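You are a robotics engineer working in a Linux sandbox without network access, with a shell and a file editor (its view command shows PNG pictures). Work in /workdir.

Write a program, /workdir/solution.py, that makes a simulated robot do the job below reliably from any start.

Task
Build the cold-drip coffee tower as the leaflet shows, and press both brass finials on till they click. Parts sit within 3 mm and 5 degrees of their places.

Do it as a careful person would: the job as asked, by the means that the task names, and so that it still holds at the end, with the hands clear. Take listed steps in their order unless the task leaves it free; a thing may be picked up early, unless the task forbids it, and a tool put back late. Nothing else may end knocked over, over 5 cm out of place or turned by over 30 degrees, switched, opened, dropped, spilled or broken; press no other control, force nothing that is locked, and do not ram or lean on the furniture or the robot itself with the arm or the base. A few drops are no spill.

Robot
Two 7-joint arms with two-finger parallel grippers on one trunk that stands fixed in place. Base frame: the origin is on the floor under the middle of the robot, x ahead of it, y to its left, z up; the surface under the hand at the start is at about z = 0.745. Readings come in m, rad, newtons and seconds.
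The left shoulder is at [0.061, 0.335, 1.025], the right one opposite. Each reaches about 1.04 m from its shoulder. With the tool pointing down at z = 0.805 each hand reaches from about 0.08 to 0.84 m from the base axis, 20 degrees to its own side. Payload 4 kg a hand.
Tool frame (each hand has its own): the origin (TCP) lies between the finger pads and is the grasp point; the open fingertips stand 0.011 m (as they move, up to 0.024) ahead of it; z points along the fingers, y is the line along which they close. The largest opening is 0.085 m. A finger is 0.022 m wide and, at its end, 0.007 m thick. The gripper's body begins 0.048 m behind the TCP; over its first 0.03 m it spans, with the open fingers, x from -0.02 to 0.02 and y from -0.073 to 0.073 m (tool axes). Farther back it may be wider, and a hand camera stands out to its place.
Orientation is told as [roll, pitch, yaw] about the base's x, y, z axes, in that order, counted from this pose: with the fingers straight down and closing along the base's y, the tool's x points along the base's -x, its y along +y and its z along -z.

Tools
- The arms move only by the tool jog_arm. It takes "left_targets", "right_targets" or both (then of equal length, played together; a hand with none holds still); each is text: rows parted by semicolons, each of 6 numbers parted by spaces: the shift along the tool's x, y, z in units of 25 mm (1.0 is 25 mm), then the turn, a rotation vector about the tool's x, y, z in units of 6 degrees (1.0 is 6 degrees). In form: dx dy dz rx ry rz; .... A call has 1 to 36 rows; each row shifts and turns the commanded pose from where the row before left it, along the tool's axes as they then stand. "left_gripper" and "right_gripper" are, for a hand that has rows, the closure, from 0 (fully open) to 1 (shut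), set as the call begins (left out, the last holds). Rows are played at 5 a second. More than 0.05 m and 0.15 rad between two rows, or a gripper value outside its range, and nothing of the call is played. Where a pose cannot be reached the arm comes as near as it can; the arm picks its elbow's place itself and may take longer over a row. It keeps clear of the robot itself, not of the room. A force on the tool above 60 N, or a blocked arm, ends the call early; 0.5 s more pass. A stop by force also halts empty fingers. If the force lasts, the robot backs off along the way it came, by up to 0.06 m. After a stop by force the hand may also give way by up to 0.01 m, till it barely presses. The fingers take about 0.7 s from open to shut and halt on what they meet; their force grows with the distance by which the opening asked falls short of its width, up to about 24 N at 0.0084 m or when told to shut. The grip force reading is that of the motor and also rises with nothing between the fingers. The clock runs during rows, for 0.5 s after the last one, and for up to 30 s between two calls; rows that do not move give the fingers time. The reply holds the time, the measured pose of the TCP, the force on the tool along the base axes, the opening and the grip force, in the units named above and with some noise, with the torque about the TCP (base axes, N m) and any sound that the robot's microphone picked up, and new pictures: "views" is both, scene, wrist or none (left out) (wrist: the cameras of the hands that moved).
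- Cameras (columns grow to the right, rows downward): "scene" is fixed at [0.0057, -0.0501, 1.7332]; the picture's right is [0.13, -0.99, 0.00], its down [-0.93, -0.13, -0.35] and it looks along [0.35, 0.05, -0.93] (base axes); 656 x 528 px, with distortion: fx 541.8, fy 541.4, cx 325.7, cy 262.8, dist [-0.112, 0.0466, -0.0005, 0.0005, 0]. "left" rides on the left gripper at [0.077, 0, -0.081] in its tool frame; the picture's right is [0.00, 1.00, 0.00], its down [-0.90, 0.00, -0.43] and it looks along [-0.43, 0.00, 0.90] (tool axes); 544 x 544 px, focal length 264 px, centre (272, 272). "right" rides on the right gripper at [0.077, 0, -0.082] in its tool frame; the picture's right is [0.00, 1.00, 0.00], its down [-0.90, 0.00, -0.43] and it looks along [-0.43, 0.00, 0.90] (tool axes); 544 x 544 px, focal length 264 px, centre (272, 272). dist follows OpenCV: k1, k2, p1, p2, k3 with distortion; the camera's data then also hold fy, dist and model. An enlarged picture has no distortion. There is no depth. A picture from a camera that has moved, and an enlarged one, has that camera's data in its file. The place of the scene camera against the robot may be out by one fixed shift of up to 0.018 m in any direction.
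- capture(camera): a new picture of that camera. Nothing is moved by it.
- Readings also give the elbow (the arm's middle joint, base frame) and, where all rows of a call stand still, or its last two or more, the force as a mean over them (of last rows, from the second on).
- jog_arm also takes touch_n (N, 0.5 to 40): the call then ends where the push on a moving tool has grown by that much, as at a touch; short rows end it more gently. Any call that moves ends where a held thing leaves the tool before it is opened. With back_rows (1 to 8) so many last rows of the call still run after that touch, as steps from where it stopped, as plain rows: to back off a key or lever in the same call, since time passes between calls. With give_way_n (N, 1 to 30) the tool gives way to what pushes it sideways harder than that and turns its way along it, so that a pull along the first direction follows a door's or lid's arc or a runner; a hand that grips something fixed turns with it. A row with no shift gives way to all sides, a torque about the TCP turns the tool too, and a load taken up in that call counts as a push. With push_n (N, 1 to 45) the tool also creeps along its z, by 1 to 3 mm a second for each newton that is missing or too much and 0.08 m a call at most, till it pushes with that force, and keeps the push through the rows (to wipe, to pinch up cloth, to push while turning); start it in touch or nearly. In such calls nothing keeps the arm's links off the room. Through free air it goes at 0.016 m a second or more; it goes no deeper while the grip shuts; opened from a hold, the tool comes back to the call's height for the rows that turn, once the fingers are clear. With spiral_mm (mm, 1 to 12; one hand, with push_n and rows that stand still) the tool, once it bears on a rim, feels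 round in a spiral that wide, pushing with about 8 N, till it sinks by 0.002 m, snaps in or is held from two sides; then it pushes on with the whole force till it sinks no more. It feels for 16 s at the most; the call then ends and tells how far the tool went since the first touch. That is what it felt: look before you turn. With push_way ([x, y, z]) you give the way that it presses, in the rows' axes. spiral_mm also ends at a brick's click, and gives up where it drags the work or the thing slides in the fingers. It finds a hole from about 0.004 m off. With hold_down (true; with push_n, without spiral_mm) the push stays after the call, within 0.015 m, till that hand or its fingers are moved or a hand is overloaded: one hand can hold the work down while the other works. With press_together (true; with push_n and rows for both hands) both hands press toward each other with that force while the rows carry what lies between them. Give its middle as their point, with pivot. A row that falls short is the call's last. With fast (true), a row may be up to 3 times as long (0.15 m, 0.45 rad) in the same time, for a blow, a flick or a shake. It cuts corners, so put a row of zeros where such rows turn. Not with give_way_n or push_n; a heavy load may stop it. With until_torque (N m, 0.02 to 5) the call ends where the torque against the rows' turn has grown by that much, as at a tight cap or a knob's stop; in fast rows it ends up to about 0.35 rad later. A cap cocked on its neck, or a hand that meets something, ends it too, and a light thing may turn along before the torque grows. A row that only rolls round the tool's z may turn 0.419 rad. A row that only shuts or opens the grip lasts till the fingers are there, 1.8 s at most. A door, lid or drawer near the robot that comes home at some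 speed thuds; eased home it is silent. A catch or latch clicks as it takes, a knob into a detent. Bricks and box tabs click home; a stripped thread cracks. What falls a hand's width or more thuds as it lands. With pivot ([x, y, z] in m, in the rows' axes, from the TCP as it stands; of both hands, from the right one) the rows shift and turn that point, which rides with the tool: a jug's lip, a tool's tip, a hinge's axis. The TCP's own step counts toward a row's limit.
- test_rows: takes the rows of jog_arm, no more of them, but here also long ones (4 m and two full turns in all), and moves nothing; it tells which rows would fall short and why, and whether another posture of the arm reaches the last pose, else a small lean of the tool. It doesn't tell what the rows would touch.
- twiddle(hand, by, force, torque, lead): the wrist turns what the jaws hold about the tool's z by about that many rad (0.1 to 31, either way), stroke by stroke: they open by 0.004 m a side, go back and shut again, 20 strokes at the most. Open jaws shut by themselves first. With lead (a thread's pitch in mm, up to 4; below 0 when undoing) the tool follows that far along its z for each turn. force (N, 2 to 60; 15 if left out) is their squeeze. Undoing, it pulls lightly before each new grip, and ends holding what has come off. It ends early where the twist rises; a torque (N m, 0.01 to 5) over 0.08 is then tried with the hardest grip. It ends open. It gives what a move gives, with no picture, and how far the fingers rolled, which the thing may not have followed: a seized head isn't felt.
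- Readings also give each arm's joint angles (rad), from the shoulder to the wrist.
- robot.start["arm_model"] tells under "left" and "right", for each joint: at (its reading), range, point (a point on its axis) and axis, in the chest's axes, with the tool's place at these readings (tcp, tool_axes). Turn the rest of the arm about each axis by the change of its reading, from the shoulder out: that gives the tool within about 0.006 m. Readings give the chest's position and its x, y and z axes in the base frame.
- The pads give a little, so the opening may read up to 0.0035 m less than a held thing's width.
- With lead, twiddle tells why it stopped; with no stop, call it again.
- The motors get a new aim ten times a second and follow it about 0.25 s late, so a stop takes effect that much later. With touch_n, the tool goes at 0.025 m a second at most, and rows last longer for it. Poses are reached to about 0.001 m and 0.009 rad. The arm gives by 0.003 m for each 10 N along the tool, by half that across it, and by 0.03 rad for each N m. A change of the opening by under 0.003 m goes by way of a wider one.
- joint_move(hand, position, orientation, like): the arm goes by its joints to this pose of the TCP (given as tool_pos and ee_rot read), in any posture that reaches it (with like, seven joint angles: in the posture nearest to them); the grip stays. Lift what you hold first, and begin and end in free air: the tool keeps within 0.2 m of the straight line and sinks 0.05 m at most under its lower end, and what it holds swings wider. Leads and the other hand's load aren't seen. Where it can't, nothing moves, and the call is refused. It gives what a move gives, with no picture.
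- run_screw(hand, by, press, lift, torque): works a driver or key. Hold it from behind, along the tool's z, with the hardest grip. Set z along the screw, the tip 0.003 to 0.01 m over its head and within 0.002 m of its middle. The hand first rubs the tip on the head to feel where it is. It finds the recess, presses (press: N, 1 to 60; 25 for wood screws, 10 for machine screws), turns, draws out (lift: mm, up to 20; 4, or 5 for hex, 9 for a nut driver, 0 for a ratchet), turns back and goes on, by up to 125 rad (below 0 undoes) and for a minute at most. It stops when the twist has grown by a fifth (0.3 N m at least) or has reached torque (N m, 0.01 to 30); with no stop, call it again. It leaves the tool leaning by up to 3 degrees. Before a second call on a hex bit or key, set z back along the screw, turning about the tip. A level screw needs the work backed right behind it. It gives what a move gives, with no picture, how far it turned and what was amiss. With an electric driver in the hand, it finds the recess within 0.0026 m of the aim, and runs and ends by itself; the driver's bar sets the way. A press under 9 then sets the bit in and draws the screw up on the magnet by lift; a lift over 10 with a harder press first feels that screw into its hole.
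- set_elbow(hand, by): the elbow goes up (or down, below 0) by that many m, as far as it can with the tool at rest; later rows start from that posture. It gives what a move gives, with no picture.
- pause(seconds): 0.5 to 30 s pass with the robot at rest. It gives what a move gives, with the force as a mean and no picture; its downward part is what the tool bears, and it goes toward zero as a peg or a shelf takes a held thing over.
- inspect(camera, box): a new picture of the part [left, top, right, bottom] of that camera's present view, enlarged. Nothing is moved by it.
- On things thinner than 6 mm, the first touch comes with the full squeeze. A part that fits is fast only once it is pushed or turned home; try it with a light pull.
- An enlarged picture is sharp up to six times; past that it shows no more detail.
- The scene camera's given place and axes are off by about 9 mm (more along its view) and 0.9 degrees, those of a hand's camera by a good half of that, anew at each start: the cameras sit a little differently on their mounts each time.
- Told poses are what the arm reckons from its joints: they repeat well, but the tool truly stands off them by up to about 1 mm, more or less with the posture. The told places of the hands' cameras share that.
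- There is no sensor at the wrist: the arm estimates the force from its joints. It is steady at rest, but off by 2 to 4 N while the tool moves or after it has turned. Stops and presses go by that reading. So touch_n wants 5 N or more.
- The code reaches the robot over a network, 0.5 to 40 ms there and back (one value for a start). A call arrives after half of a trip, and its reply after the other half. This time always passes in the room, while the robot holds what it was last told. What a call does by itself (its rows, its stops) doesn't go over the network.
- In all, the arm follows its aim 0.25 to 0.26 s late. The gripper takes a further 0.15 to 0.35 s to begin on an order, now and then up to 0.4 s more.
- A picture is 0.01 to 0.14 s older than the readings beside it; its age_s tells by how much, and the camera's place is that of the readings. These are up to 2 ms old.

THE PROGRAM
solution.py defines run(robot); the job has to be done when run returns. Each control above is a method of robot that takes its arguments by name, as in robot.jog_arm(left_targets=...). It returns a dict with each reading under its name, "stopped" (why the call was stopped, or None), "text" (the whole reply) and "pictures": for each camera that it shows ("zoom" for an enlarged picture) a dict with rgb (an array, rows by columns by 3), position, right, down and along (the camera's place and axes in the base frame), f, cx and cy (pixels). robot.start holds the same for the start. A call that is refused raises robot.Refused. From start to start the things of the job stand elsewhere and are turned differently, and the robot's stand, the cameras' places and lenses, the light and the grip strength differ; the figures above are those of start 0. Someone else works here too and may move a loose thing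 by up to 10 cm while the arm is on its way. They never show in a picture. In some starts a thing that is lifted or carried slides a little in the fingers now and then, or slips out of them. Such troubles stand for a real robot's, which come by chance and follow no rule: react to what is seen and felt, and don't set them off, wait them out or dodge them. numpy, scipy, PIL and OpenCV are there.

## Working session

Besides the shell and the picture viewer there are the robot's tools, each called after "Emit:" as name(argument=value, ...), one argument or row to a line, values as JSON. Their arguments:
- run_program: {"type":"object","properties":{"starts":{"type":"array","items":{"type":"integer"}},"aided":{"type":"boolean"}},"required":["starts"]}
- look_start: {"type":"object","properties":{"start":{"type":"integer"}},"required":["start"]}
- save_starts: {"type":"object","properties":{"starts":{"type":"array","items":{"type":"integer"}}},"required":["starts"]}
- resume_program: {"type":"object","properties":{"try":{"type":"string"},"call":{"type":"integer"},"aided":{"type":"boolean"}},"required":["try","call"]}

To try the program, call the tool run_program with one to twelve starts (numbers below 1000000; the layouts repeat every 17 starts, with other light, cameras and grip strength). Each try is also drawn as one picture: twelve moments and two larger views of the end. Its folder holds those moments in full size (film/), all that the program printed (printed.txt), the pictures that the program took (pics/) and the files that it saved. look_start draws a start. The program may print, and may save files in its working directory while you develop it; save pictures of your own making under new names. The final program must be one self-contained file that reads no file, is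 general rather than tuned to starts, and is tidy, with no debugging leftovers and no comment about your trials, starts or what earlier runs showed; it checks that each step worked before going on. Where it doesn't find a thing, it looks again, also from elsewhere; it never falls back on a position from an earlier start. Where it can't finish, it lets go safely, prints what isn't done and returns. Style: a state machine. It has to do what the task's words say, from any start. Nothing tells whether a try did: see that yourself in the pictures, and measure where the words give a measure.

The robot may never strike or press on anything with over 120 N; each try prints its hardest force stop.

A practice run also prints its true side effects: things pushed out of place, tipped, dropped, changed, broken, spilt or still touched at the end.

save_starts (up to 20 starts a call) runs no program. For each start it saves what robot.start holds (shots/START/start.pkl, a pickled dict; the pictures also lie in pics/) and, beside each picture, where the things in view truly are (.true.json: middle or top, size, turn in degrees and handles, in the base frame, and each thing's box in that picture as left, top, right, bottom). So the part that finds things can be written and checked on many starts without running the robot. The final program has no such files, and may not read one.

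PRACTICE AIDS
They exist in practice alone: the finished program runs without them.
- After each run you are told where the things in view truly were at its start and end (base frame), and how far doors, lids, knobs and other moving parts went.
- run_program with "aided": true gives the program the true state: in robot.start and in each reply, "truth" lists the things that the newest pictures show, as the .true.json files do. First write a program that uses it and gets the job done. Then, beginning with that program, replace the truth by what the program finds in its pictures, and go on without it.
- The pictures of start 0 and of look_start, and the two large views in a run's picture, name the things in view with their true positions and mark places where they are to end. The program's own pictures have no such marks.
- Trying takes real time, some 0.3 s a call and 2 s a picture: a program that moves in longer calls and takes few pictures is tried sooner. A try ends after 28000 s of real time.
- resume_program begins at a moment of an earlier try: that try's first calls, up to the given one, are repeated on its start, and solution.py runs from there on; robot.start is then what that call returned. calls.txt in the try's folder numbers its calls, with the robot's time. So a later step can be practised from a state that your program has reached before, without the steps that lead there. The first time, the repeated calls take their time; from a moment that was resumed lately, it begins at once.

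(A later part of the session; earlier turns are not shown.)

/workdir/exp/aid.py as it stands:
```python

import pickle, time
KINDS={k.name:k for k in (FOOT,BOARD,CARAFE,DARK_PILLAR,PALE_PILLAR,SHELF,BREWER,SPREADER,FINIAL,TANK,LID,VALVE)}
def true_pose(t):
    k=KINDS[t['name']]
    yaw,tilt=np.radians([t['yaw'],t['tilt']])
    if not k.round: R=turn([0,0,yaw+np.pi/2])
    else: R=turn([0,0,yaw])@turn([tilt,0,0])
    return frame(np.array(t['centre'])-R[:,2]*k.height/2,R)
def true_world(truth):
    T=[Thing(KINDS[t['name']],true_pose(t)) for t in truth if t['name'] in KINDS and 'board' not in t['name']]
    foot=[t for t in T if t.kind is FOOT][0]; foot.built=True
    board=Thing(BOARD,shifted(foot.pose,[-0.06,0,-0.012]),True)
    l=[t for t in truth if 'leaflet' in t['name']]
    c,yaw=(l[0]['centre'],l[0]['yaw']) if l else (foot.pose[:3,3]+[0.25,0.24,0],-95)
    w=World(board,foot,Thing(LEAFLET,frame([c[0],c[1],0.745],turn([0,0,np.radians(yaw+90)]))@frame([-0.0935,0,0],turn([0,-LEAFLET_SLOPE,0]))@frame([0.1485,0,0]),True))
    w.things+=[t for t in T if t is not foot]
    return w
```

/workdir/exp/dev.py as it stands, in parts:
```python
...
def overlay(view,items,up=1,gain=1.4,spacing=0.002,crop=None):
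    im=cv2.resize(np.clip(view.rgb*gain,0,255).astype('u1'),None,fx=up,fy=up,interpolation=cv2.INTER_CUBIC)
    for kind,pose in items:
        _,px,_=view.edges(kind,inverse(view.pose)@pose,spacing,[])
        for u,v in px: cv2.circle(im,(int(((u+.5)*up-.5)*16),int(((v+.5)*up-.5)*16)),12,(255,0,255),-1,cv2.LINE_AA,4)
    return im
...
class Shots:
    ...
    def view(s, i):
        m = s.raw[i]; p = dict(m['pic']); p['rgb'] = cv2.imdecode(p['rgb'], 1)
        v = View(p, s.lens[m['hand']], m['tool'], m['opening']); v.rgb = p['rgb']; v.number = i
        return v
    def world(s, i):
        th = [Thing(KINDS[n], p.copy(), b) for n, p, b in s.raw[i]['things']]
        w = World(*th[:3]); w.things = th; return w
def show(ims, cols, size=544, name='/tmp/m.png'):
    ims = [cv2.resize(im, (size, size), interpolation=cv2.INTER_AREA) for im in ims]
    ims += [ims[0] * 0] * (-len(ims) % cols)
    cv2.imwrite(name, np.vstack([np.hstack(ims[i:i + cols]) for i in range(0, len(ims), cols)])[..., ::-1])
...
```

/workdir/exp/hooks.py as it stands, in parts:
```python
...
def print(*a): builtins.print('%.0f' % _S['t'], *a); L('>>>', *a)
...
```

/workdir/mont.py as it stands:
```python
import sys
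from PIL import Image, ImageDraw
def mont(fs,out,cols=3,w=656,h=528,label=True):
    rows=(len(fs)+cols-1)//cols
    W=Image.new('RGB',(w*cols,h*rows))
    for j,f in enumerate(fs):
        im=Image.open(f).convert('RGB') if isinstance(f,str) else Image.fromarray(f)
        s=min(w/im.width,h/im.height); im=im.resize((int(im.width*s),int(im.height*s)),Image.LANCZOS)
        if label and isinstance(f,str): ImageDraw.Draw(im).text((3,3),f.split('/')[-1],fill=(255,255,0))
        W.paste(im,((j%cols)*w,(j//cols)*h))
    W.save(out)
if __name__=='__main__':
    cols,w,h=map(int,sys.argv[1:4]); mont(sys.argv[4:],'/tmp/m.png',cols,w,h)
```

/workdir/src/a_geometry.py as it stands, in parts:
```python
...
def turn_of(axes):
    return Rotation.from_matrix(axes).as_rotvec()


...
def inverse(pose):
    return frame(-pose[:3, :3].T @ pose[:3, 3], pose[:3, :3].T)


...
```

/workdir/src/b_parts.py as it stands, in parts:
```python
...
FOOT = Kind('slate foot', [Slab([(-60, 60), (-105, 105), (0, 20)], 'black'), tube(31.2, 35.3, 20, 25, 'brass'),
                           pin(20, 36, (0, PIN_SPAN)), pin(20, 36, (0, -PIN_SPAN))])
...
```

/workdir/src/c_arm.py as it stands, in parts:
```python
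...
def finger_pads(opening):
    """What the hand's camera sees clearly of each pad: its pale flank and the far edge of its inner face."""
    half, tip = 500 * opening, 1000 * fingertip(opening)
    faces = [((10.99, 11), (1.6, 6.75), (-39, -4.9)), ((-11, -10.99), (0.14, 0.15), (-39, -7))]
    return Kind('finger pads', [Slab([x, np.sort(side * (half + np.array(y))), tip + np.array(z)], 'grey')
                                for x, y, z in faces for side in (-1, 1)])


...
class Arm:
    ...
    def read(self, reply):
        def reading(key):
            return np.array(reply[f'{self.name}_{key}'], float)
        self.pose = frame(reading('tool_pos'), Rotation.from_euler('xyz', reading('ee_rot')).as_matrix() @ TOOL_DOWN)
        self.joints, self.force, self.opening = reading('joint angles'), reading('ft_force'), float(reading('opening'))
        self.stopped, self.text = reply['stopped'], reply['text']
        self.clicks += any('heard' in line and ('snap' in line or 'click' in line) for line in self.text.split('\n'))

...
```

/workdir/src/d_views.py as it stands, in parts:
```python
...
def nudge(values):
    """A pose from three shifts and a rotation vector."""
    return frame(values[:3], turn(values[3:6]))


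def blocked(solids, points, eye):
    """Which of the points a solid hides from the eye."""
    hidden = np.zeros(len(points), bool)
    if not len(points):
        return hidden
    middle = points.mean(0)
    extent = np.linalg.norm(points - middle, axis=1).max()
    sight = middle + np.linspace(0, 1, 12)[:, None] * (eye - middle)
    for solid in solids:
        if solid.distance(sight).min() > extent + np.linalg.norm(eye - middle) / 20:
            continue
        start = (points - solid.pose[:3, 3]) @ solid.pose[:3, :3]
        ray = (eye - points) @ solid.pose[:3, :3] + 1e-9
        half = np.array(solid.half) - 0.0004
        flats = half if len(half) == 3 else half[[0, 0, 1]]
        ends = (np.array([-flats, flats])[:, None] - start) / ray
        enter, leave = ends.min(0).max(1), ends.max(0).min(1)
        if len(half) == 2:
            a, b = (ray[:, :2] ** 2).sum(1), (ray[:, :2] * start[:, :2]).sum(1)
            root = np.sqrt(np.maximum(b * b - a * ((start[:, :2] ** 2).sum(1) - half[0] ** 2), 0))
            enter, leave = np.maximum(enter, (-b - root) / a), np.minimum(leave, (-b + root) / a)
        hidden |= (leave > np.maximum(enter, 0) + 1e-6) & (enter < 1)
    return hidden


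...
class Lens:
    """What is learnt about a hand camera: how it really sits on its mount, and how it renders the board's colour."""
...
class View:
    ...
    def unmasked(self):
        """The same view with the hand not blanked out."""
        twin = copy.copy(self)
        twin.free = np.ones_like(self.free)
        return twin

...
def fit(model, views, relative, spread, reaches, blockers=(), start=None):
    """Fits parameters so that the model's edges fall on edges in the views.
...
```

```bash
cd /workdir && exp/brief.sh 020
```

```text
== 020_start18
 48 calibrate 0.46 [493.8 29.1 755.5]
 63 calibrate 0.53 [494.6 26.5 753.3]
 121 SURVEY call 91
 121 search cpu 50 10 ['carafe', 'short brew cylinder', 'drip spreader', 'brass finial', 'brass finial', 'tall water tank', 'tank lid'] [('carafe', [0.552, 0.334, 0.807], 0), ('short brew cylinder', [0.378, 0.444, 0.771], 90), ('drip spreader', [0.485, 0.195, 0.771], 1), ('brass finial', [0.299, -0.288, 0.77], 1), ('brass finial', [0.42, -0.143, 0.769], 1), ('tall water tank', [0.403, -0.365, 0
 121 PLAN 0 carafe [0.552,0.334,0.806] left (52.5,T) c3.6 -89/52 45/52 #91
 167 confirm False [-1.3 -3.1 -2.8] err [-2.6 -2.4 -3.3] tilt 1/0
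 167 PLAN 0 carafe [0.55,0.331,0.804] left (52.5,T) c3.6 -90/52 45/52 #106
 208 gauge #26 slid [0.3 0.1 0.7] 2.2 deg drift [-2.6 0.1 1.6] to go [ 1.9 -0.2 -33.2] err [ 3.9 3.9 -5.2] tilt 2/3
 225 PLAN 1 dark pillar [0.54,0.186,0.831] left (45.0,T) c3.2 44/44 -74/45 #135
 256 gauge #32 slid [ 0.8 -0.6 -3. ] 0.5 deg drift [-2.3 3.6 1.2] to go [ 2.5 -3.1 -39.1] err [ 1.7 -3.5 -3.9] tilt 1/0
 269 PLAN 2 dark pillar [0.54,0.247,0.831] left (52.5,T) c3.3 -105/52 15/52 #162
 306 down [ 0.7 0.6 12.5] F [2.1 0.6 1.9] open 23.6
 321 PLAN 3 shelf [0.334,-0.1,0.773] left (15.0,T) c2.0 -90/14 -89/15 #195
 347 gauge #46 slid [ 0.1 0.5 -3.8] 1.3 deg drift [-1.9 -0.7 0.8] to go [ 3. -0.1 -47.6] err [ 0.3 -1.1 -5.4] tilt 1/1
 354 down [ 0. 0.1 22.5] F [-0.6 1.8 1.4] open 56.0
 369 down [ 0.3 -0.3 -3.5] F [-1.9 0.1 -0.2] open 56.0
 372 PLAN 4 brew cylinder [0.379,0.446,0.77] left (52.5,T) c2.7 -85/37 -104/52 #224
 411 swing piece [-1.5 0.2 -1.8 1.7 0.3 1.2 -0.3]
 413 swing piece [-1.2 0.1 -1.4 1.7 0.3 1.1 -0.2]
 415 swing piece [-0.9 0.1 -1.1 1.7 0.2 1.1 -0.2]
 416 swing piece [-0.6 -0. -0.7 1.7 0.1 1.1 -0.1]
 418 swing piece [-0.3 -0.1 -0.4 1.7 0.1 1.1 -0.1]
 425 gauge #54 slid [ 0.2 -0.2 -4.6] 1.7 deg drift [0.9 1.8 1.1] to go [ -1. -1.7 -45.2] err [-2. -3.9 -6.1] tilt 2/2
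 434 down [0.7 0.8 7.3] F [-1.7 1.1 0.6] open 50.8
 438 misfit short brew cylinder [56] inf [ 0.6 0.3 -2.8] 1.9 err [-1.7 3.9 -8.2] tilt 0/17
 438 REVIEW call 259
 468 misfit short brew cylinder [57, 58, 59, 60] 3.68 [ 0.1 -2.9 11.1] 7.9 err [-1.7 3.9 -8.2] tilt 0/17
 468 >>> The short brew cylinder is not in its place.
 468 PLAN 4 brew cylinder [0.494,0.023,0.935] left (45.0,T) c2.2 -90/37 -89/45 #286
 487 confirm False [ 0.5 -0.7 -3.4] err [-1. 0.3 -0.6] tilt 18/17
 487 PLAN 4 brew cylinder [0.495,0.022,0.931] left (45.0,T) c2.2 -89/27 -89/45 #296
 504 confirm False [-0. 0.3 -4.8] err [-1. 0.7 -5.4] tilt 18/17
 504 PLAN 4 brew cylinder [0.495,0.023,0.927] left (45.0,T) c2.2 -90/26 -89/45 #305
 515 confirm False [ 0.1 -0.4 4.7] err [-0.9 0.2 -0.7] tilt 18/17
 515 PLAN 4 brew cylinder [0.495,0.022,0.931] left (45.0,T) c2.2 -89/27 -89/45 #310
 529 confirm False [-0. 0.4 -4.8] err [-1. 0.6 -5.5] tilt 18/17
 529 PLAN 4 brew cylinder [0.495,0.023,0.926] left (45.0,T) c2.2 -90/26 -89/45 #319
 541 confirm False [ 0.1 -0.3 4.7] err [-0.9 0.3 -0.8] tilt 18/17
 541 PLAN 4 brew cylinder [0.495,0.022,0.931] left (45.0,T) c2.2 -89/27 -89/45 #324
 557 confirm False [-0. 0.4 -4.7] err [-0.9 0.7 -5.5] tilt 18/17
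 557 PLAN 4 brew cylinder [0.495,0.023,0.927] left (45.0,T) c2.2 -90/26 -89/45 #333
 595 down [ 0.3 -0.4 7.9] F [ 1.9 -0.2 0.5] open 51.6
 599 misfit short brew cylinder [81] inf [ 0.6 -1.8 1. ] 2.0 err [-1.7 4.9 -8.2] tilt 0/17
 599 REVIEW call 355
 627 misfit short brew cylinder [82, 83, 84, 85] 1.65 [ 0.6 -1.1 3.1] 6.6 err [-1.7 4.9 -8.2] tilt 0/17
 627 >>> The short brew cylinder is not in its place.
 627 PLAN 4 brew cylinder [0.495,0.025,0.927] left (45.0,T) c2.3 -105/38 -89/45 #379
 636 escape right
 664 gauge #89 slid [-0. -3.3 4.9] 14.1 deg drift [-0.2 1.2 -0.4] to go [ -0.6 6. -56.4] err [ 0. -3.9 -5.3] tilt 14/14
 684 PLAN 5 spreader [0.485,0.195,0.769] left (7.5,T) c6.1 -149/7 60/7 #408
 706 confirm False [ 0.9 0.9 -6.1] err [ 0.1 2.2 -7.4] tilt 0/0
 706 PLAN 5 spreader [0.486,0.196,0.763] left (7.5,T) c5.9 -148/7 60/7 #417
 718 confirm False [-0.5 -1.3 6.1] err [-0.4 0.9 -1.3] tilt 0/0
 718 PLAN 5 spreader [0.486,0.195,0.769] left (7.5,T) c6.1 -149/7 60/7 #422
 734 confirm False [ 0.6 1.5 -6. ] err [ 0.1 2.4 -7.3] tilt 0/0
 734 PLAN 5 spreader [0.486,0.196,0.763] left (7.5,T) c5.9 -148/7 60/7 #431
 749 confirm False [-0.7 -1.5 6. ] err [-0.6 0.9 -1.3] tilt 0/0
 749 PLAN 5 spreader [0.485,0.195,0.769] left (7.5,T) c6.1 -149/7 60/7 #436
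 768 confirm False [ 0.4 1.3 -5.3] err [-0.1 2.3 -6.6] tilt 1/0
 768 PLAN 5 spreader [0.486,0.196,0.763] left (7.5,T) c6.0 -140/6 60/7 #445
 783 confirm False [-0.7 -1.2 5.3] err [-0.9 1. -1.3] tilt 0/0
 783 PLAN 5 spreader [0.485,0.195,0.769] left (7.5,T) c6.1 -149/7 60/7 #450
 801 confirm False [ 0.9 1.6 -6.2] err [ 0. 2.6 -7.5] tilt 0/0
 801 PLAN 5 spreader [0.486,0.197,0.763] left (7.5,T) c5.9 -148/7 60/7 #459
 816 confirm False [-0.5 -1.6 6.2] err [-0.5 0.9 -1.3] tilt 0/0
 816 PLAN 5 spreader [0.486,0.195,0.769] left (7.5,T) c6.1 -149/7 60/7 #464
 868 down [ 0.5 -0.4 -4.6] F [0. 1.7 1.8] open 13.6
 872 PLAN 6 pale pillar [0.539,-0.196,0.819] right (45.0,T) c3.1 119/44 90/44 #492
 946 PLAN 7 pale pillar [0.54,-0.134,0.819] right (52.5,T) c2.2 104/52 90/52 #522
 986 PLAN 8 shelf [0.334,0.151,0.773] right (15.0,T) c2.9 90/14 90/14 #544
 1026 misfit tower shelf [136] 0.77 [-0.4 -0.3 2.3] 0.7 err [-0.7 -0.1 -1.2] tilt 0/0
 1026 PLAN 9 finial [0.419,-0.143,0.768] right (30.0,T) c4.8 120/30 60/29 #568
 1084 PLAN 10 finial [0.296,-0.289,0.768] left (45.0,T) c10.3 -30/45 -104/45 #594
 1160 gauge #146 slid [-0.1 -1.1 -4.9] 0.0 deg drift [0.1 2. 2.4] to go [ -0.5 -0.9 -37.5] err [-0.1 -3.1 -5.6] tilt 1/0
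 1174 PLAN 11 tank [0.401,-0.366,0.803] right (30.0,T) c4.6 -90/30 90/29 #634
 1244 PLAN 12 lid [0.58,-0.356,0.753] right (15.0,T) c5.5 -59/14 60/14 #667
 1296 PLAN 13 valve rod [0.334,-0.267,0.815] right (45.0,F) c6.8 -75/45 75/44 #695
 1369 misfit drip valve rod [166] 0.70 [ 0.6 2.7 -0.3] 0.4 err [-0.7 -0.1 -1.2] tilt 0/0
 1369 REVIEW call 733
 1409 >>> The tower is built and both finials clicked.
 1409 END calls 761 shots 171 cpu 511
== 020_start19
 102 SURVEY call 80
 102 search cpu 47 10 ['carafe', 'short brew cylinder', 'drip spreader', 'brass finial', 'brass finial', 'tall water tank', 'tank lid'] [('carafe', [0.442, 0.28, 0.81], 0), ('short brew cylinder', [0.318, 0.275, 0.796], 0), ('drip spreader', [0.411, 0.17, 0.773], 1), ('brass finial', [0.211, -0.142, 0.756], 85), ('brass finial', [0.358, -0.186, 0.771], 6), ('tall water tank', [0.416, -0.276, 0.
 102 weak tall water tank [15, 12, 13, 3, 14] 0.41 0.92 0.90
 102 PLAN 0 carafe [0.442,0.28,0.809] left (52.5,F) c4.8 -104/52 29/52 #80
 184 gauge #23 slid [4.2 2.3 0.5] 1.5 deg drift [0.5 0.8 0. ] to go [ -4.5 -2.8 -37.4] err [ 3.2 0.5 35. ] tilt 2/9
 190 move stopped stopped in row 2 (left hand): the force on the tool changed by as much as was asked; the commanded p [-1.3 -0.7 0.6]
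 201 move stopped stopped in row 2 (left hand): the force on the tool changed by as much as was asked; the commanded p [ 1. -1.8 -1. ]
 213 move stopped stopped in row 2 (left hand): the force on the tool changed by as much as was asked; the commanded p [ 0.8 -0.7 0.3]
 224 move stopped stopped in row 2 (left hand): the force on the tool changed by as much as was asked; the commanded p [ 1.4 -0.7 1.7]
 235 move stopped stopped in row 2 (left hand): the force on the tool changed by as much as was asked; the commanded p [4. 0.9 0.6]
 245 move stopped stopped in row 2 (left hand): the force on the tool changed by as much as was asked; the commanded p [ 1.6 -0.1 -0.2]
 257 move stopped stopped in row 2 (left hand): the force on the tool changed by as much as was asked; the commanded p [3.4 0.7 0.3]
 267 move stopped stopped in row 2 (left hand): the force on the tool changed by as much as was asked; the commanded p [ 2.4 0.9 -0.8]
 269 PUT_BACK call 157
 288 move stopped stopped in row 2 (left hand): the force on the tool changed by as much as was asked; the commanded p [ 0.8 -0.8 0.2]
 295 move stopped stopped in row 3 (left hand): the force on the tool changed by as much as was asked; the commanded p [-0.2 -1.2 2.5]
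 295 >>> Setback: the carafe slipped out of the fingers
 295 RECOVER call 170
 296 down [ 0.8 -0.9 40. ] F [ 1.2 -1.6 1.6] open 50.0
 306 REVIEW call 177
 331 misfit carafe [40, 41, 42, 43] inf [ 0.8 -0.2 1. ] 1.7 err [ -0. -310.6 21.3] tilt 0/0
 368 SURVEY call 236
 368 weak tall water tank [51, 48, 49, 50] 0.42 0.92 0.92
 368 search cpu 11 12 ['carafe'] [('carafe', [0.445, 0.287, 0.81], 0)]
 368 PLAN 0 carafe [0.445,0.287,0.809] left (52.5,F) c4.9 -104/52 29/52 #236
 456 PLAN 1 dark pillar [0.491,0.135,0.833] left (37.5,T) c3.7 59/37 -90/37 #275
 513 PLAN 2 dark pillar [0.491,0.197,0.833] left (30.0,T) c3.9 -75/29 -90/30 #307
 553 PLAN 3 shelf [0.284,0.1,0.774] right (15.0,T) c2.0 90/15 89/14 #331
 603 PLAN 4 brew cylinder [0.317,0.276,0.794] left (45.0,F) c3.8 165/44 -90/45 #362
 667 PLAN 5 spreader [0.412,0.168,0.77] left (0.0,T) c5.4 46/0 -90/0 #396
 696 >>> Setback: the drip spreader slipped out of the fingers
 696 RECOVER call 410
 708 REVIEW call 416
 728 misfit drip spreader [85, 86, 87, 88] inf [-0.2 -1.3 0.9] 3.5 err [ 32. -192.6 198.8] tilt 0/0
 765 SURVEY call 473
 765 weak tall water tank [96, 93, 94, 95] 0.43 0.91 0.92
 765 search cpu 8 12 ['drip spreader'] [('drip spreader', [0.414, 0.169, 0.772], 1)]
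 765 PLAN 5 spreader [0.414,0.169,0.771] left (0.0,T) c5.4 43/0 -90/0 #473
 829 PLAN 6 pale pillar [0.49,-0.185,0.821] right (15.0,T) c4.5 90/15 89/14 #503
 904 PLAN 7 pale pillar [0.49,-0.245,0.82] right (45.0,T) c4.3 134/45 89/44 #532
 955 misfit short pale pillar [114] 0.92 [ 0.1 -1.8 2.8] 0.2 err [-0.1 0.4 0.8] tilt 0/0
 955 PLAN 8 shelf [0.284,-0.149,0.774] left (15.0,T) c3.0 -90/15 -90/15 #556
 1003 PLAN 9 finial [0.358,-0.188,0.77] left (30.0,T) c5.7 -14/30 -105/30 #585
 1072 PLAN 10 finial [0.213,-0.142,0.756] right (90.0,F) c12.8 -92/10 89/89 #619
 1146 misfit brass finial [132] inf [0. 0. 0.] 0.0 err [-0.1 1.4 0.3] tilt 0/0
 1146 REVIEW call 660
 1174 PLAN 11 tank [0.416,-0.276,0.817] right (30.0,T) c4.4 90/29 104/29 #684
 1230 misfit tall water tank [142] inf [-1.5 -0.4 1.2] 2.8 err [-1. -0.6 1.3] tilt 0/0
 1230 REVIEW call 709
 1256 PLAN 12 lid [0.589,-0.31,0.755] right (15.0,T) c5.5 0/14 89/14 #732
 1306 PLAN 13 valve rod [0.283,-0.315,0.816] right (45.0,F) c6.7 149/45 89/44 #755
 1382 misfit drip valve rod [158] inf [-0.4 1.4 -1. ] 1.2 err [-1. 1.4 0.8] tilt 0/0
 1382 REVIEW call 792
 1415 >>> The tower is built and both finials clicked.
 1415 END calls 818 shots 163 cpu 452
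== 020_start20
 105 SURVEY call 80
 105 search cpu 49 10 ['carafe', 'short brew cylinder', 'drip spreader', 'brass finial', 'brass finial', 'tall water tank', 'tank lid'] [('carafe', [0.467, 0.41, 0.777], 90), ('short brew cylinder', [0.286, 0.244, 0.795], 1), ('drip spreader', [0.417, 0.197, 0.773], 2), ('brass finial', [0.342, -0.235, 0.77], 4), ('brass finial', [0.387, -0.399, 0.755], 81), ('tall water tank', [0.573, -0.154, 
 105 weak brass finial [15, 12, 13, 3, 14] 0.42 0.64 0.95
 105 PLAN 0 carafe [0.467,0.41,0.776] left (52.5,T) c3.4 -83/37 29/52 #80
 194 PLAN 1 dark pillar [0.491,0.135,0.833] right (45.0,T) c3.5 104/44 -30/45 #113
 256 PLAN 2 dark pillar [0.491,0.197,0.832] left (30.0,T) c3.9 -105/29 -90/30 #146
 269 escape right
 314 PLAN 3 shelf [0.285,0.1,0.774] right (15.0,T) c2.0 89/14 89/14 #172
 361 PLAN 4 brew cylinder [0.286,0.245,0.794] right (45.0,T) c3.5 90/45 89/44 #201
 406 PLAN 5 spreader [0.418,0.197,0.77] left (0.0,T) c5.5 105/0 -45/0 #225
 468 PLAN 6 pale pillar [0.49,-0.245,0.82] right (37.5,T) c3.4 74/37 89/37 #258
 509 weak brass finial [56] 0.48 0.65 1.00
 539 misfit short pale pillar [61] 0.95 [-1. -0.4 2.8] 0.3 err [ 0.2 -0. 0.4] tilt 0/0
 539 PLAN 7 pale pillar [0.49,-0.185,0.82] right (45.0,T) c3.4 89/45 104/44 #285
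 584 PLAN 8 shelf [0.284,-0.15,0.774] left (15.0,T) c2.9 -90/15 -90/15 #307
 633 PLAN 9 finial [0.342,-0.236,0.769] right (30.0,F) c5.8 149/29 119/29 #336
 703 PLAN 10 finial [0.386,-0.397,0.756] right (67.5,T) c9.1 68/22 89/67 #370
 716 confirm False [3.2 1.7 1.6] err [-0.5 -0.5 0.4] tilt 0/0
 716 PLAN 10 finial [0.39,-0.396,0.757] right (15.0,T) c5.3 90/15 119/14 #378
 771 PLAN 11 tank [0.573,-0.154,0.804] right (60.0,T) c3.0 105/59 104/59 #404
 816 PLAN 12 lid [0.281,-0.415,0.754] right (22.5,F) c8.0 135/22 89/22 #429
 877 PLAN 13 valve rod [0.284,-0.315,0.816] right (45.0,F) c6.8 179/44 89/44 #464
 955 misfit drip valve rod [105] inf [-0.4 2.5 -1.1] 0.6 err [-0.9 -0. 0.4] tilt 0/0
 955 REVIEW call 504
 988 >>> The tower is built and both finials clicked.
 988 END calls 530 shots 110 cpu 294
== 020_start22
 104 SURVEY call 83
 104 search cpu 47 10 ['carafe', 'short brew cylinder', 'drip spreader', 'brass finial', 'brass finial', 'tall water tank', 'tank lid'] [('carafe', [0.375, 0.313, 0.798], 0), ('short brew cylinder', [0.309, 0.213, 0.794], 1), ('drip spreader', [0.408, 0.146, 0.772], 1), ('brass finial', [0.377, -0.439, 0.757], 5), ('brass finial', [0.481, -0.446, 0.758], 2), ('tall water tank', [0.56, -0.14, 0.
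 104 PLAN 0 carafe [0.375,0.312,0.796] left (45.0,F) c5.2 -104/44 0/44 #83
 195 PLAN 1 dark pillar [0.49,0.086,0.833] right (52.5,T) c3.1 119/52 -44/52 #122
 260 PLAN 2 dark pillar [0.49,0.148,0.832] right (37.5,T) c3.6 104/37 90/37 #158
 275 escape right
 317 PLAN 3 shelf [0.284,0.051,0.774] right (15.0,T) c2.1 90/15 90/14 #184
 353 down [ 0.7 -0.9 2.7] F [ 1.6 0.9 -0.5] open 56.0
 356 PLAN 4 brew cylinder [0.309,0.214,0.794] right (45.0,T) c3.3 90/44 90/44 #209
 404 PLAN 5 spreader [0.408,0.146,0.77] left (0.0,T) c5.5 90/0 29/0 #234
 460 PLAN 6 pale pillar [0.49,-0.295,0.82] right (37.5,T) c3.4 75/37 -14/37 #265
 500 weak brass finial [56] 0.42 0.83 1.00
 541 PLAN 7 pale pillar [0.49,-0.234,0.82] right (52.5,T) c3.1 120/52 90/52 #299
 595 misfit short pale pillar [67] 0.77 [-0.7 -2.3 2.3] 0.5 err [-1.2 0.6 -0. ] tilt 0/0
 595 PLAN 8 shelf [0.283,-0.199,0.774] left (15.0,T) c3.6 -89/14 -89/15 #327
 639 down [-0.6 -2.2 0.8] F [-1.1 -1.4 0.3] open 56.0
 643 misfit tower shelf [73] 0.73 [-0.2 -0.4 2.2] 0.3 err [-0.2 1.6 -0. ] tilt 0/0
 643 PLAN 9 finial [0.48,-0.446,0.757] right (15.0,T) c4.9 90/15 90/14 #358
 709 PLAN 10 finial [0.378,-0.439,0.757] right (7.5,T) c6.6 -89/7 135/7 #389
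 742 identify #82 0.05 tilt 1
 755 >>> Setback: the fingers did not close on the brass finial
 755 RECOVER call 408
 762 REVIEW call 413
 815 SURVEY call 466
 815 weak brass finial [92, 93, 91, 84] 0.16 0.03 0.77
 815 search cpu 9 12 ['brass finial'] [('brass finial', [0.394, -0.494, 0.758], 2)]
 815 PLAN 10 finial [0.394,-0.494,0.757] right (22.5,T) c4.6 -120/22 105/22 #466
 897 PLAN 11 tank [0.56,-0.139,0.804] right (60.0,T) c3.1 105/59 90/59 #501
 942 PLAN 12 lid [0.309,-0.448,0.759] right (7.5,T) c7.3 108/10 60/7 #523
 1005 PLAN 13 valve rod [0.283,-0.364,0.816] right (45.0,F) c6.7 -179/45 90/44 #557
 1084 REVIEW call 599
 1115 >>> The tower is built and both finials clicked.
 1115 END calls 625 shots 123 cpu 339
```

```bash
cd /workdir && cat > /tmp/a.py <<'E'
exec(open('/workdir/exp/dev.py').read())
S=Shots('020_start18')
for i in range(0,22): m=S.raw[i]; print(i,m['hand'],m['state'],round(m['t']),m['pic']['f'].__round__(),(m['seat'][:3,3]*1000).round(1),np.degrees(turn_of(m['seat'][:3,:3])).round(2))
ims=[]
for i in (0,1):
    m=S.raw[i]; v=S.view(i).unmasked()
    v.lens=Lens(); v.lens.seat=S.raw[2+i]['seat']
    ims.append(overlay(v,[(finger_pads(m['opening']),m['tool'])],spacing=0.001))
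W=S.world(25)
for i in (8,9,10,11):
    v=S.view(i); ims.append(overlay(v,[(FOOT,W.foot.pose)]))
show(ims,3)
E
python3 /tmp/a.py
```

```text
0 left orient 22 340 [0. 0. 0.] [0. 0. 0.]
1 right orient 27 368 [0. 0. 0.] [0. 0. 0.]
2 left orient 31 264 [ -1.3  -9.2 -10.7] [-0.01  0.02  0.  ]
3 right orient 31 264 [  6.3  -1.1 -10.1] [0.01 0.04 0.03]
4 left orient 36 413 [ -1.3  -9.2 -10.7] [-0.01  0.02  0.  ]
5 left orient 40 420 [ -1.3  -9.2 -10.7] [-0.01  0.02  0.  ]
6 left orient 45 408 [ -1.3  -9.2 -10.7] [-0.01  0.02  0.  ]
7 left orient 48 428 [ -1.3  -9.2 -10.7] [-0.01  0.02  0.  ]
8 left orient 51 594 [ -1.3 -10.  -10.4] [-0.42  0.27  0.74]
9 left orient 54 561 [ -1.3 -10.  -10.4] [-0.42  0.27  0.74]
10 left orient 56 495 [ -1.3 -10.  -10.4] [-0.42  0.27  0.74]
11 left orient 63 510 [ -1.3 -10.  -10.4] [-0.42  0.27  0.74]
12 right orient 74 410 [  6.3  -1.1 -10.1] [0.01 0.04 0.03]
13 right orient 78 423 [  6.3  -1.1 -10.1] [0.01 0.04 0.03]
14 right orient 82 410 [  6.3  -1.1 -10.1] [0.01 0.04 0.03]
15 right orient 84 428 [  6.3  -1.1 -10.1] [0.01 0.04 0.03]
16 right orient 91 599 [  6.1   0.  -10.4] [0.54 0.2  0.15]
17 right orient 93 566 [  6.1   0.  -10.4] [0.54 0.2  0.15]
18 right orient 95 499 [  6.1   0.  -10.4] [0.54 0.2  0.15]
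19 right orient 121 506 [  6.1   0.  -10.4] [0.54 0.2  0.15]
20 left overlook 162 296 [ -2.3 -10.5 -10.3] [-0.65  0.64  0.3 ]
21 left overlook 162 711 [ -2.3 -10.5 -10.3] [-0.65  0.64  0.3 ]
```

View /tmp/m.png

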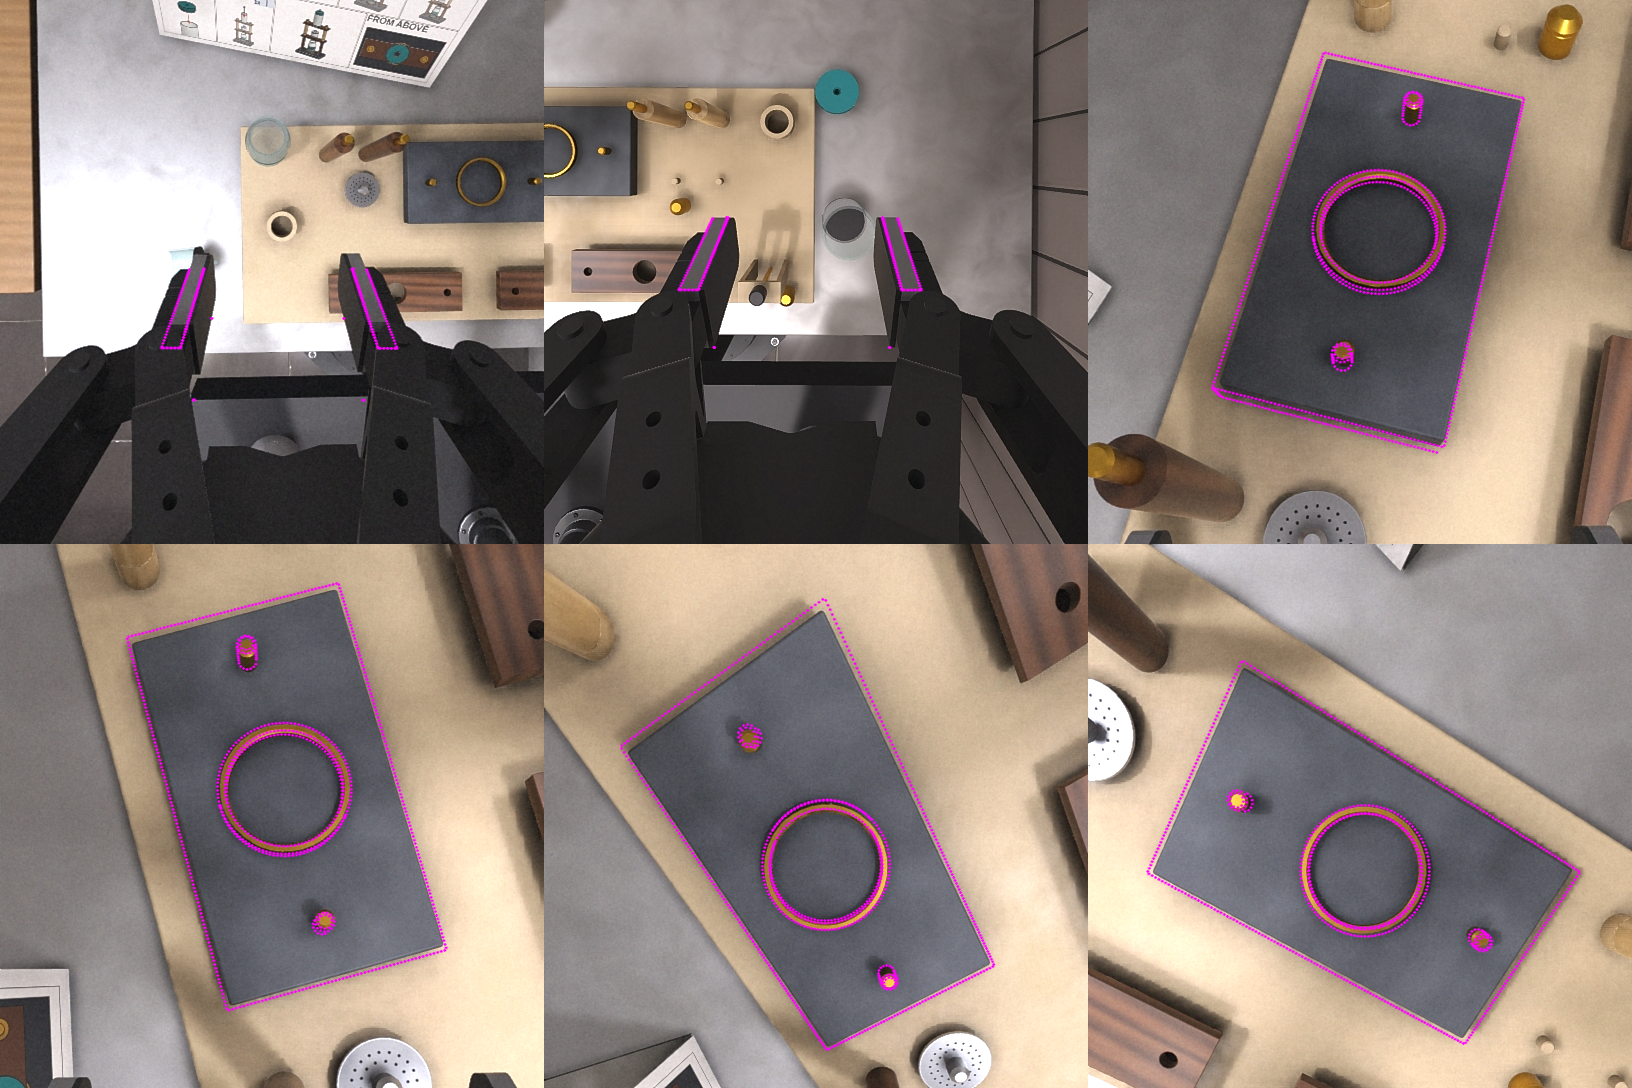

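```bash
cd /workdir && cat > /tmp/a.py <<'E'
exec(open('/workdir/exp/dev.py').read())
S=Shots('020_start18')
ims=[]
for i in (0,1):
    m=S.raw[i]; v=S.view(i).unmasked()
    v.lens=Lens(); v.lens.seat=S.raw[2+i]['seat']
    im=overlay(v,[(finger_pads(m['opening']),m['tool'])],up=3,gain=2.5,spacing=0.001)
    print(v.rgb.shape)
    ims.append(im[600:1300,400:1300])
    pads, shifts = finger_pads(m['opening']), np.arange(-0.014, 0.015, 0.004)
    v.lens=Lens(); view=v
    def attempt(start, reaches):
        return fit(pads, [view], lambda values, _: inverse(view.told @ nudge(values)) @ view.tool,[0.006] * 3 + [0.004] * 3, reaches, (), start)
    R=[attempt(s,(0.002,0.001,0.0005)) for s in itertools.product(shifts, shifts, (-0.014,-0.007,0, 0.007), *[(0,)] * 3)]
    R.sort(key=lambda r:-r[1]); last=[]
    for val,s in R:
        if all(np.linalg.norm(val[:3]-l)>0.001 for l in last) and len(last)<6:
            last.append(val[:3]); v2,s2=attempt(val,(0.0005, 0.0003, 0.0002)); print(i,val[:3]*1000,round(s,2),v2[:3]*1000,round(s2,2))
cv2.imwrite('/tmp/m.png',np.hstack(ims)[...,::-1])
E
python3 /tmp/a.py
```

```text
(544, 544, 3)
0 [ -1.26  -9.05 -10.89] 0.73 [ -1.28  -9.28 -10.67] 0.71
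0 [ -1.24  -8.2  -12.53] 0.73 [ -1.32  -8.08 -12.8 ] 0.72
0 [-3.52 -2.47 -9.84] 0.71 [-3.65 -2.33 -9.65] 0.7
0 [  1.25  -2.11 -10.88] 0.7 [  1.17  -1.92 -10.44] 0.67
0 [ 1.26 -3.71 -7.48] 0.67 [ 1.25 -3.4  -7.32] 0.66
0 [-3.51 -3.27 -8.14] 0.66 [-3.64 -3.22 -7.78] 0.66
(544, 544, 3)
1 [ 6.35 -1.1  -9.96] 0.9 [  6.33  -1.06 -10.14] 0.91
1 [ 6.42 -2.97 -6.04] 0.79 [ 6.34 -2.83 -6.25] 0.8
1 [ 6.38 -4.31 -3.3 ] 0.74 [ 6.36 -4.31 -3.27] 0.74
1 [ 3.53  1.7  -2.31] 0.74 [ 3.55  1.62 -2.  ] 0.72
1 [ 3.54  0.99 -0.69] 0.72 [ 3.55  1.62 -2.  ] 0.72
1 [ 6.4  -5.93 -0.25] 0.71 [ 6.37 -5.87  0.05] 0.68
```

View /tmp/m.png

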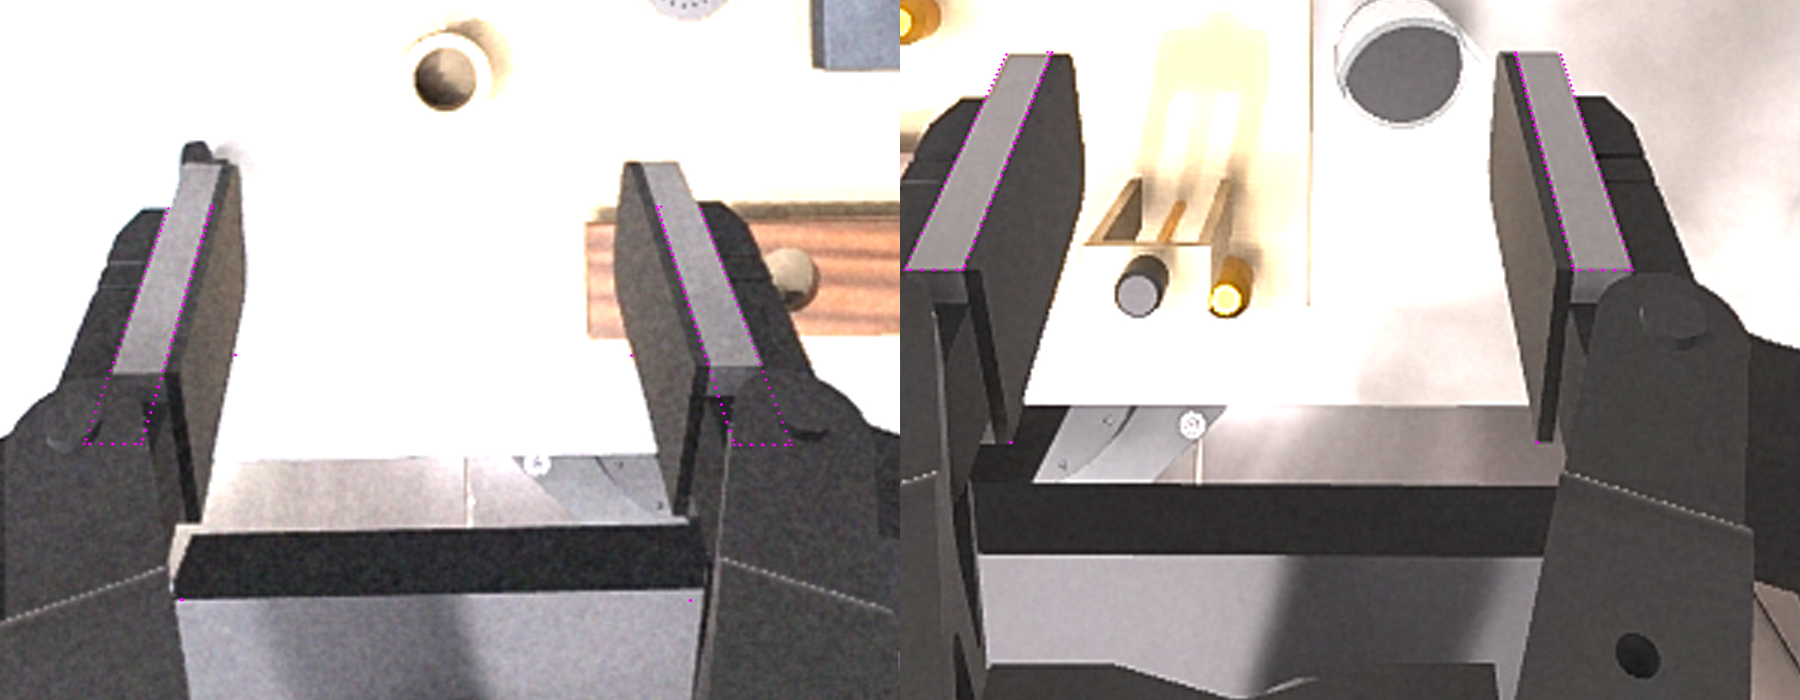

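```bash
cd /workdir && sed -i 's/        half = np.array(solid.half) - 0.0004/        half = np.maximum(np.array(solid.half) - 0.0004, 0)/' src/d_views.py && ls runs/*/shots.pkl | wc -l && cat > exp/fingers.py <<'E'
exec(open('/workdir/exp/dev.py').read())
ims=[]
def study(view,opening,verbose=False):
    pads, shifts = finger_pads(opening), np.arange(-0.014, 0.015, 0.004)
    def attempt(start, reaches):
        return fit(pads, [view], lambda values, _: inverse(view.told @ nudge(values)) @ view.tool,[0.006] * 3 + [0.004] * 3, reaches, (), start)
    R=[attempt(s,(0.002,0.001,0.0005)) for s in itertools.product(shifts, shifts, (-0.007, 0.007), *[(0,)] * 3)]
    R.sort(key=lambda r:-r[1]); last=[]; out=[]
    for val,s in R:
        if all(np.linalg.norm(val[:3]-l)>0.0015 for l in last) and len(last)<2:
            last.append(val[:3]); out.append(attempt(val,(0.0005, 0.0003, 0.0002)))
    return out
if __name__=='__main__':
  for f in sorted(glob.glob('/workdir/runs/*/shots.pkl')):
    run=f.split('/')[-2]
    if run[:3] in('018','019') or run<'012': continue
    S=Shots(run)
    if len(S.raw)<20 or S.raw[0]['state']!='orient' or S.raw[2]['pic']['f']>270: continue
    for i in (0,1):
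        m=S.raw[i]; v=S.view(i).unmasked(); v.lens=Lens()
        out=study(v,m['opening'])
        print(run,i,'old',S.raw[2+i]['seat'][:3,3]*1000,'new',*[(o[0][:3]*1000,round(o[1],2)) for o in out],np.degrees(out[0][0][3:]))
        v.lens.seat=nudge(out[0][0])
        if run=='020_start18': ims.append(overlay(v,[(finger_pads(m['opening']),m['tool'])],up=3,gain=2.5,spacing=0.001)[600:1300,400:1300])
  cv2.imwrite('/tmp/m.png',np.hstack(ims)[...,::-1])
E
OMP_NUM_THREADS=1 python3 exp/fingers.py | sed 's/array//g; s/  */ /g'
```

```text
21
014_start17 0 old [-0.72 1.56 -5.35] new (([-0.75, 1.6 , -5.03]), 0.91) (([-0.73, -0.57, -0.37]), 0.8) [-0.03 -0.05 -0.19]
014_start17 1 old [ 6.04 -2.71 -5.15] new (([ 5.94, -2.68, -5.11]), 0.89) (([ 5.97, -3.73, -2.64]), 0.81) [-0.02 0.14 -0. ]
015_start21 0 old [ 1.39 -7.62 -6.64] new (([ 1.24, -7.66, -6.68]), 0.87) (([ 1.32, -9.17, -3.43]), 0.79) [ 0.02 0.02 -0.26]
015_start21 1 old [-1.41 8.34 3.81] new (([-1.42, 8.32, 3.84]), 0.78) (([-1.42, 8.35, 3.79]), 0.77) [-0.03 -0.05 -0.14]
015_start30 0 old [-0.59 0.91 -7.86] new (([-0.69, 0.99, -7.69]), 0.92) (([-0.69, -1.48, -2.26]), 0.81) [-0. 0.12 0.11]
015_start30 1 old [-1.72 1.29 -0.51] new (([-1.76, 1.37, -0.38]), 0.89) (([-1.72, 0.55, 1.75]), 0.82) [-0.06 0.01 -0.1 ]
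015_start31 0 old [-0.51 -6.12 -4.21] new (([-0.56, -5.98, -3.95]), 0.89) (([-0.54, -6.71, -2.49]), 0.82) [0.04 0.04 0.01]
015_start31 1 old [1.95 5.27 6.32] new (([1.86, 5.3 , 6.35]), 0.9) (([1.86, 5.31, 6.34]), 0.9) [ 0.07 0.1 -0.03]
016_start33 0 old [-3.39 1.56 1.76] new (([-3.37, 1.66, 1.96]), 0.88) (([-3.38, 0.69, 4.19]), 0.8) [ 0. -0.09 -0.07]
016_start33 1 old [-2.3 9.78 -3.71] new (([-2.35, 9.83, -3.59]), 0.85) (([-2.35, 7.97, 0.49]), 0.73) [-0.01 0.01 -0.1 ]
016_start47 0 old [ 0.47 4.19 -1.08] new (([ 0.47, 4.28, -0.88]), 0.91) (([0.44, 1.64, 5.05]), 0.76) [ 0. -0.03 0.02]
016_start47 1 old [-0.19 -0.56 6.03] new (([-0.28, -0.49, 6.16]), 0.9) (([-0.28, -0.49, 6.15]), 0.9) [ 0. 0.12 -0.03]
016_start48 0 old [-4.1 -2.11 3.79] new (([-4.06, -1.98, 4. ]), 0.89) (([-4.11, -4.29, 8.88]), 0.74) [ 0.07 -0.04 0.06]
016_start48 1 old [-0.47 1.36 -8.46] new (([-0.44, 1.44, -8.26]), 0.85) (([-0.57, -1.88, -0.85]), 0.7) [-0.02 -0.05 -0.01]
017_start24 0 old [-6.89 3.5 -7.03] new (([-6.91, 3.64, -6.53]), 0.84) (([-6.92, 0.27, 1. ]), 0.73) [-0. 0.03 0.07]
017_start24 1 old [2.93 3.02 3.22] new (([2.92, 3.19, 3.14]), 0.85) (([2.88, 4.18, 1.42]), 0.76) [-0.08 -0. -0. ]
017_start26 0 old [ 0.64 -2.47 0.76] new (([ 0.66, -2.44, 0.86]), 0.89) (([ 0.65, -3.87, 3.81]), 0.8) [ 0.05 -0.05 -0.03]
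017_start26 1 old [3.36 1.58 2.31] new (([3.45, 1.59, 2.37]), 0.9) (([ 3.4 , 4.64, -3.99]), 0.79) [ 0.01 -0.02 0.19]
017_start50 0 old [-6.12 1.72 -1.04] new (([-6.14, 1.7 , -0.81]), 0.92) (([-6.12, 2.51, -2.44]), 0.85) [-0.01 -0.14 -0.29]
017_start50 1 old [-3.02 -1.46 -3.04] new (([-3.05, -1.41, -2.99]), 0.93) (([-2.99, -2.83, 0.06]), 0.83) [ 0.02 -0.05 -0.15]
017_start64 0 old [ 0.46 -0.76 5.01] new (([ 0.38, -0.65, 5.23]), 0.9) (([0.37, 0.57, 2.68]), 0.83) [0.07 0.09 0.02]
017_start64 1 old [-0.95 4.77 -9.05] new (([-0.99, 4.8 , -9.01]), 0.86) (([-0.99, 4.8 , -9.01]), 0.86) [-0.01 0.05 0.11]
020_start18 0 old [ -1.3 -9.24 -10.7 ] new (([ -1.31, -9.03, -10.65]), 0.72) (([ -1.23, -11.23, -6.08]), 0.67) [0.01 0.04 0.11]
020_start18 1 old [ 6.33 -1.06 -10.14] new (([ 6.3 , -1.02, -10.06]), 0.92) (([ 6.31, -2.81, -6.26]), 0.79) [0.03 0.06 0.04]
020_start19 0 old [-1.21 1.93 -1.13] new (([-1.35, 2.02, -0.95]), 0.88) (([-1.35, 2.02, -0.95]), 0.88) [ 0.04 0.11 -0.08]
020_start19 1 old [1.93 2.75 5.96] new (([1.91, 2.83, 6.08]), 0.84) (([1.95, 1.82, 8.45]), 0.76) [0.02 0.06 0.04]
020_start20 0 old [-4.14 0.01 -5.44] new (([-4.31, 0.12, -5.23]), 0.88) (([-4.27, -1.74, -1.13]), 0.78) [ 0.01 0.12 -0.11]
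020_start20 1 old [ -3.58 -2.96 -10.23] new (([ -3.65, -2.85, -10.05]), 0.88) (([-3.65, -5.15, -4.94]), 0.78) [ 0.01 0.05 -0.03]
020_start22 0 old [ 3. 5.47 -5.98] new (([ 2.96, 5.53, -5.79]), 0.88) (([ 2.97, 6.09, -6.81]), 0.81) [-0. 0.07 0.14]
020_start22 1 old [-6.43 1.66 5.68] new (([-6.34, 1.75, 5.85]), 0.89) (([-6.34, 2.64, 4.3 ]), 0.82) [-0.02 -0.12 0.04]
```

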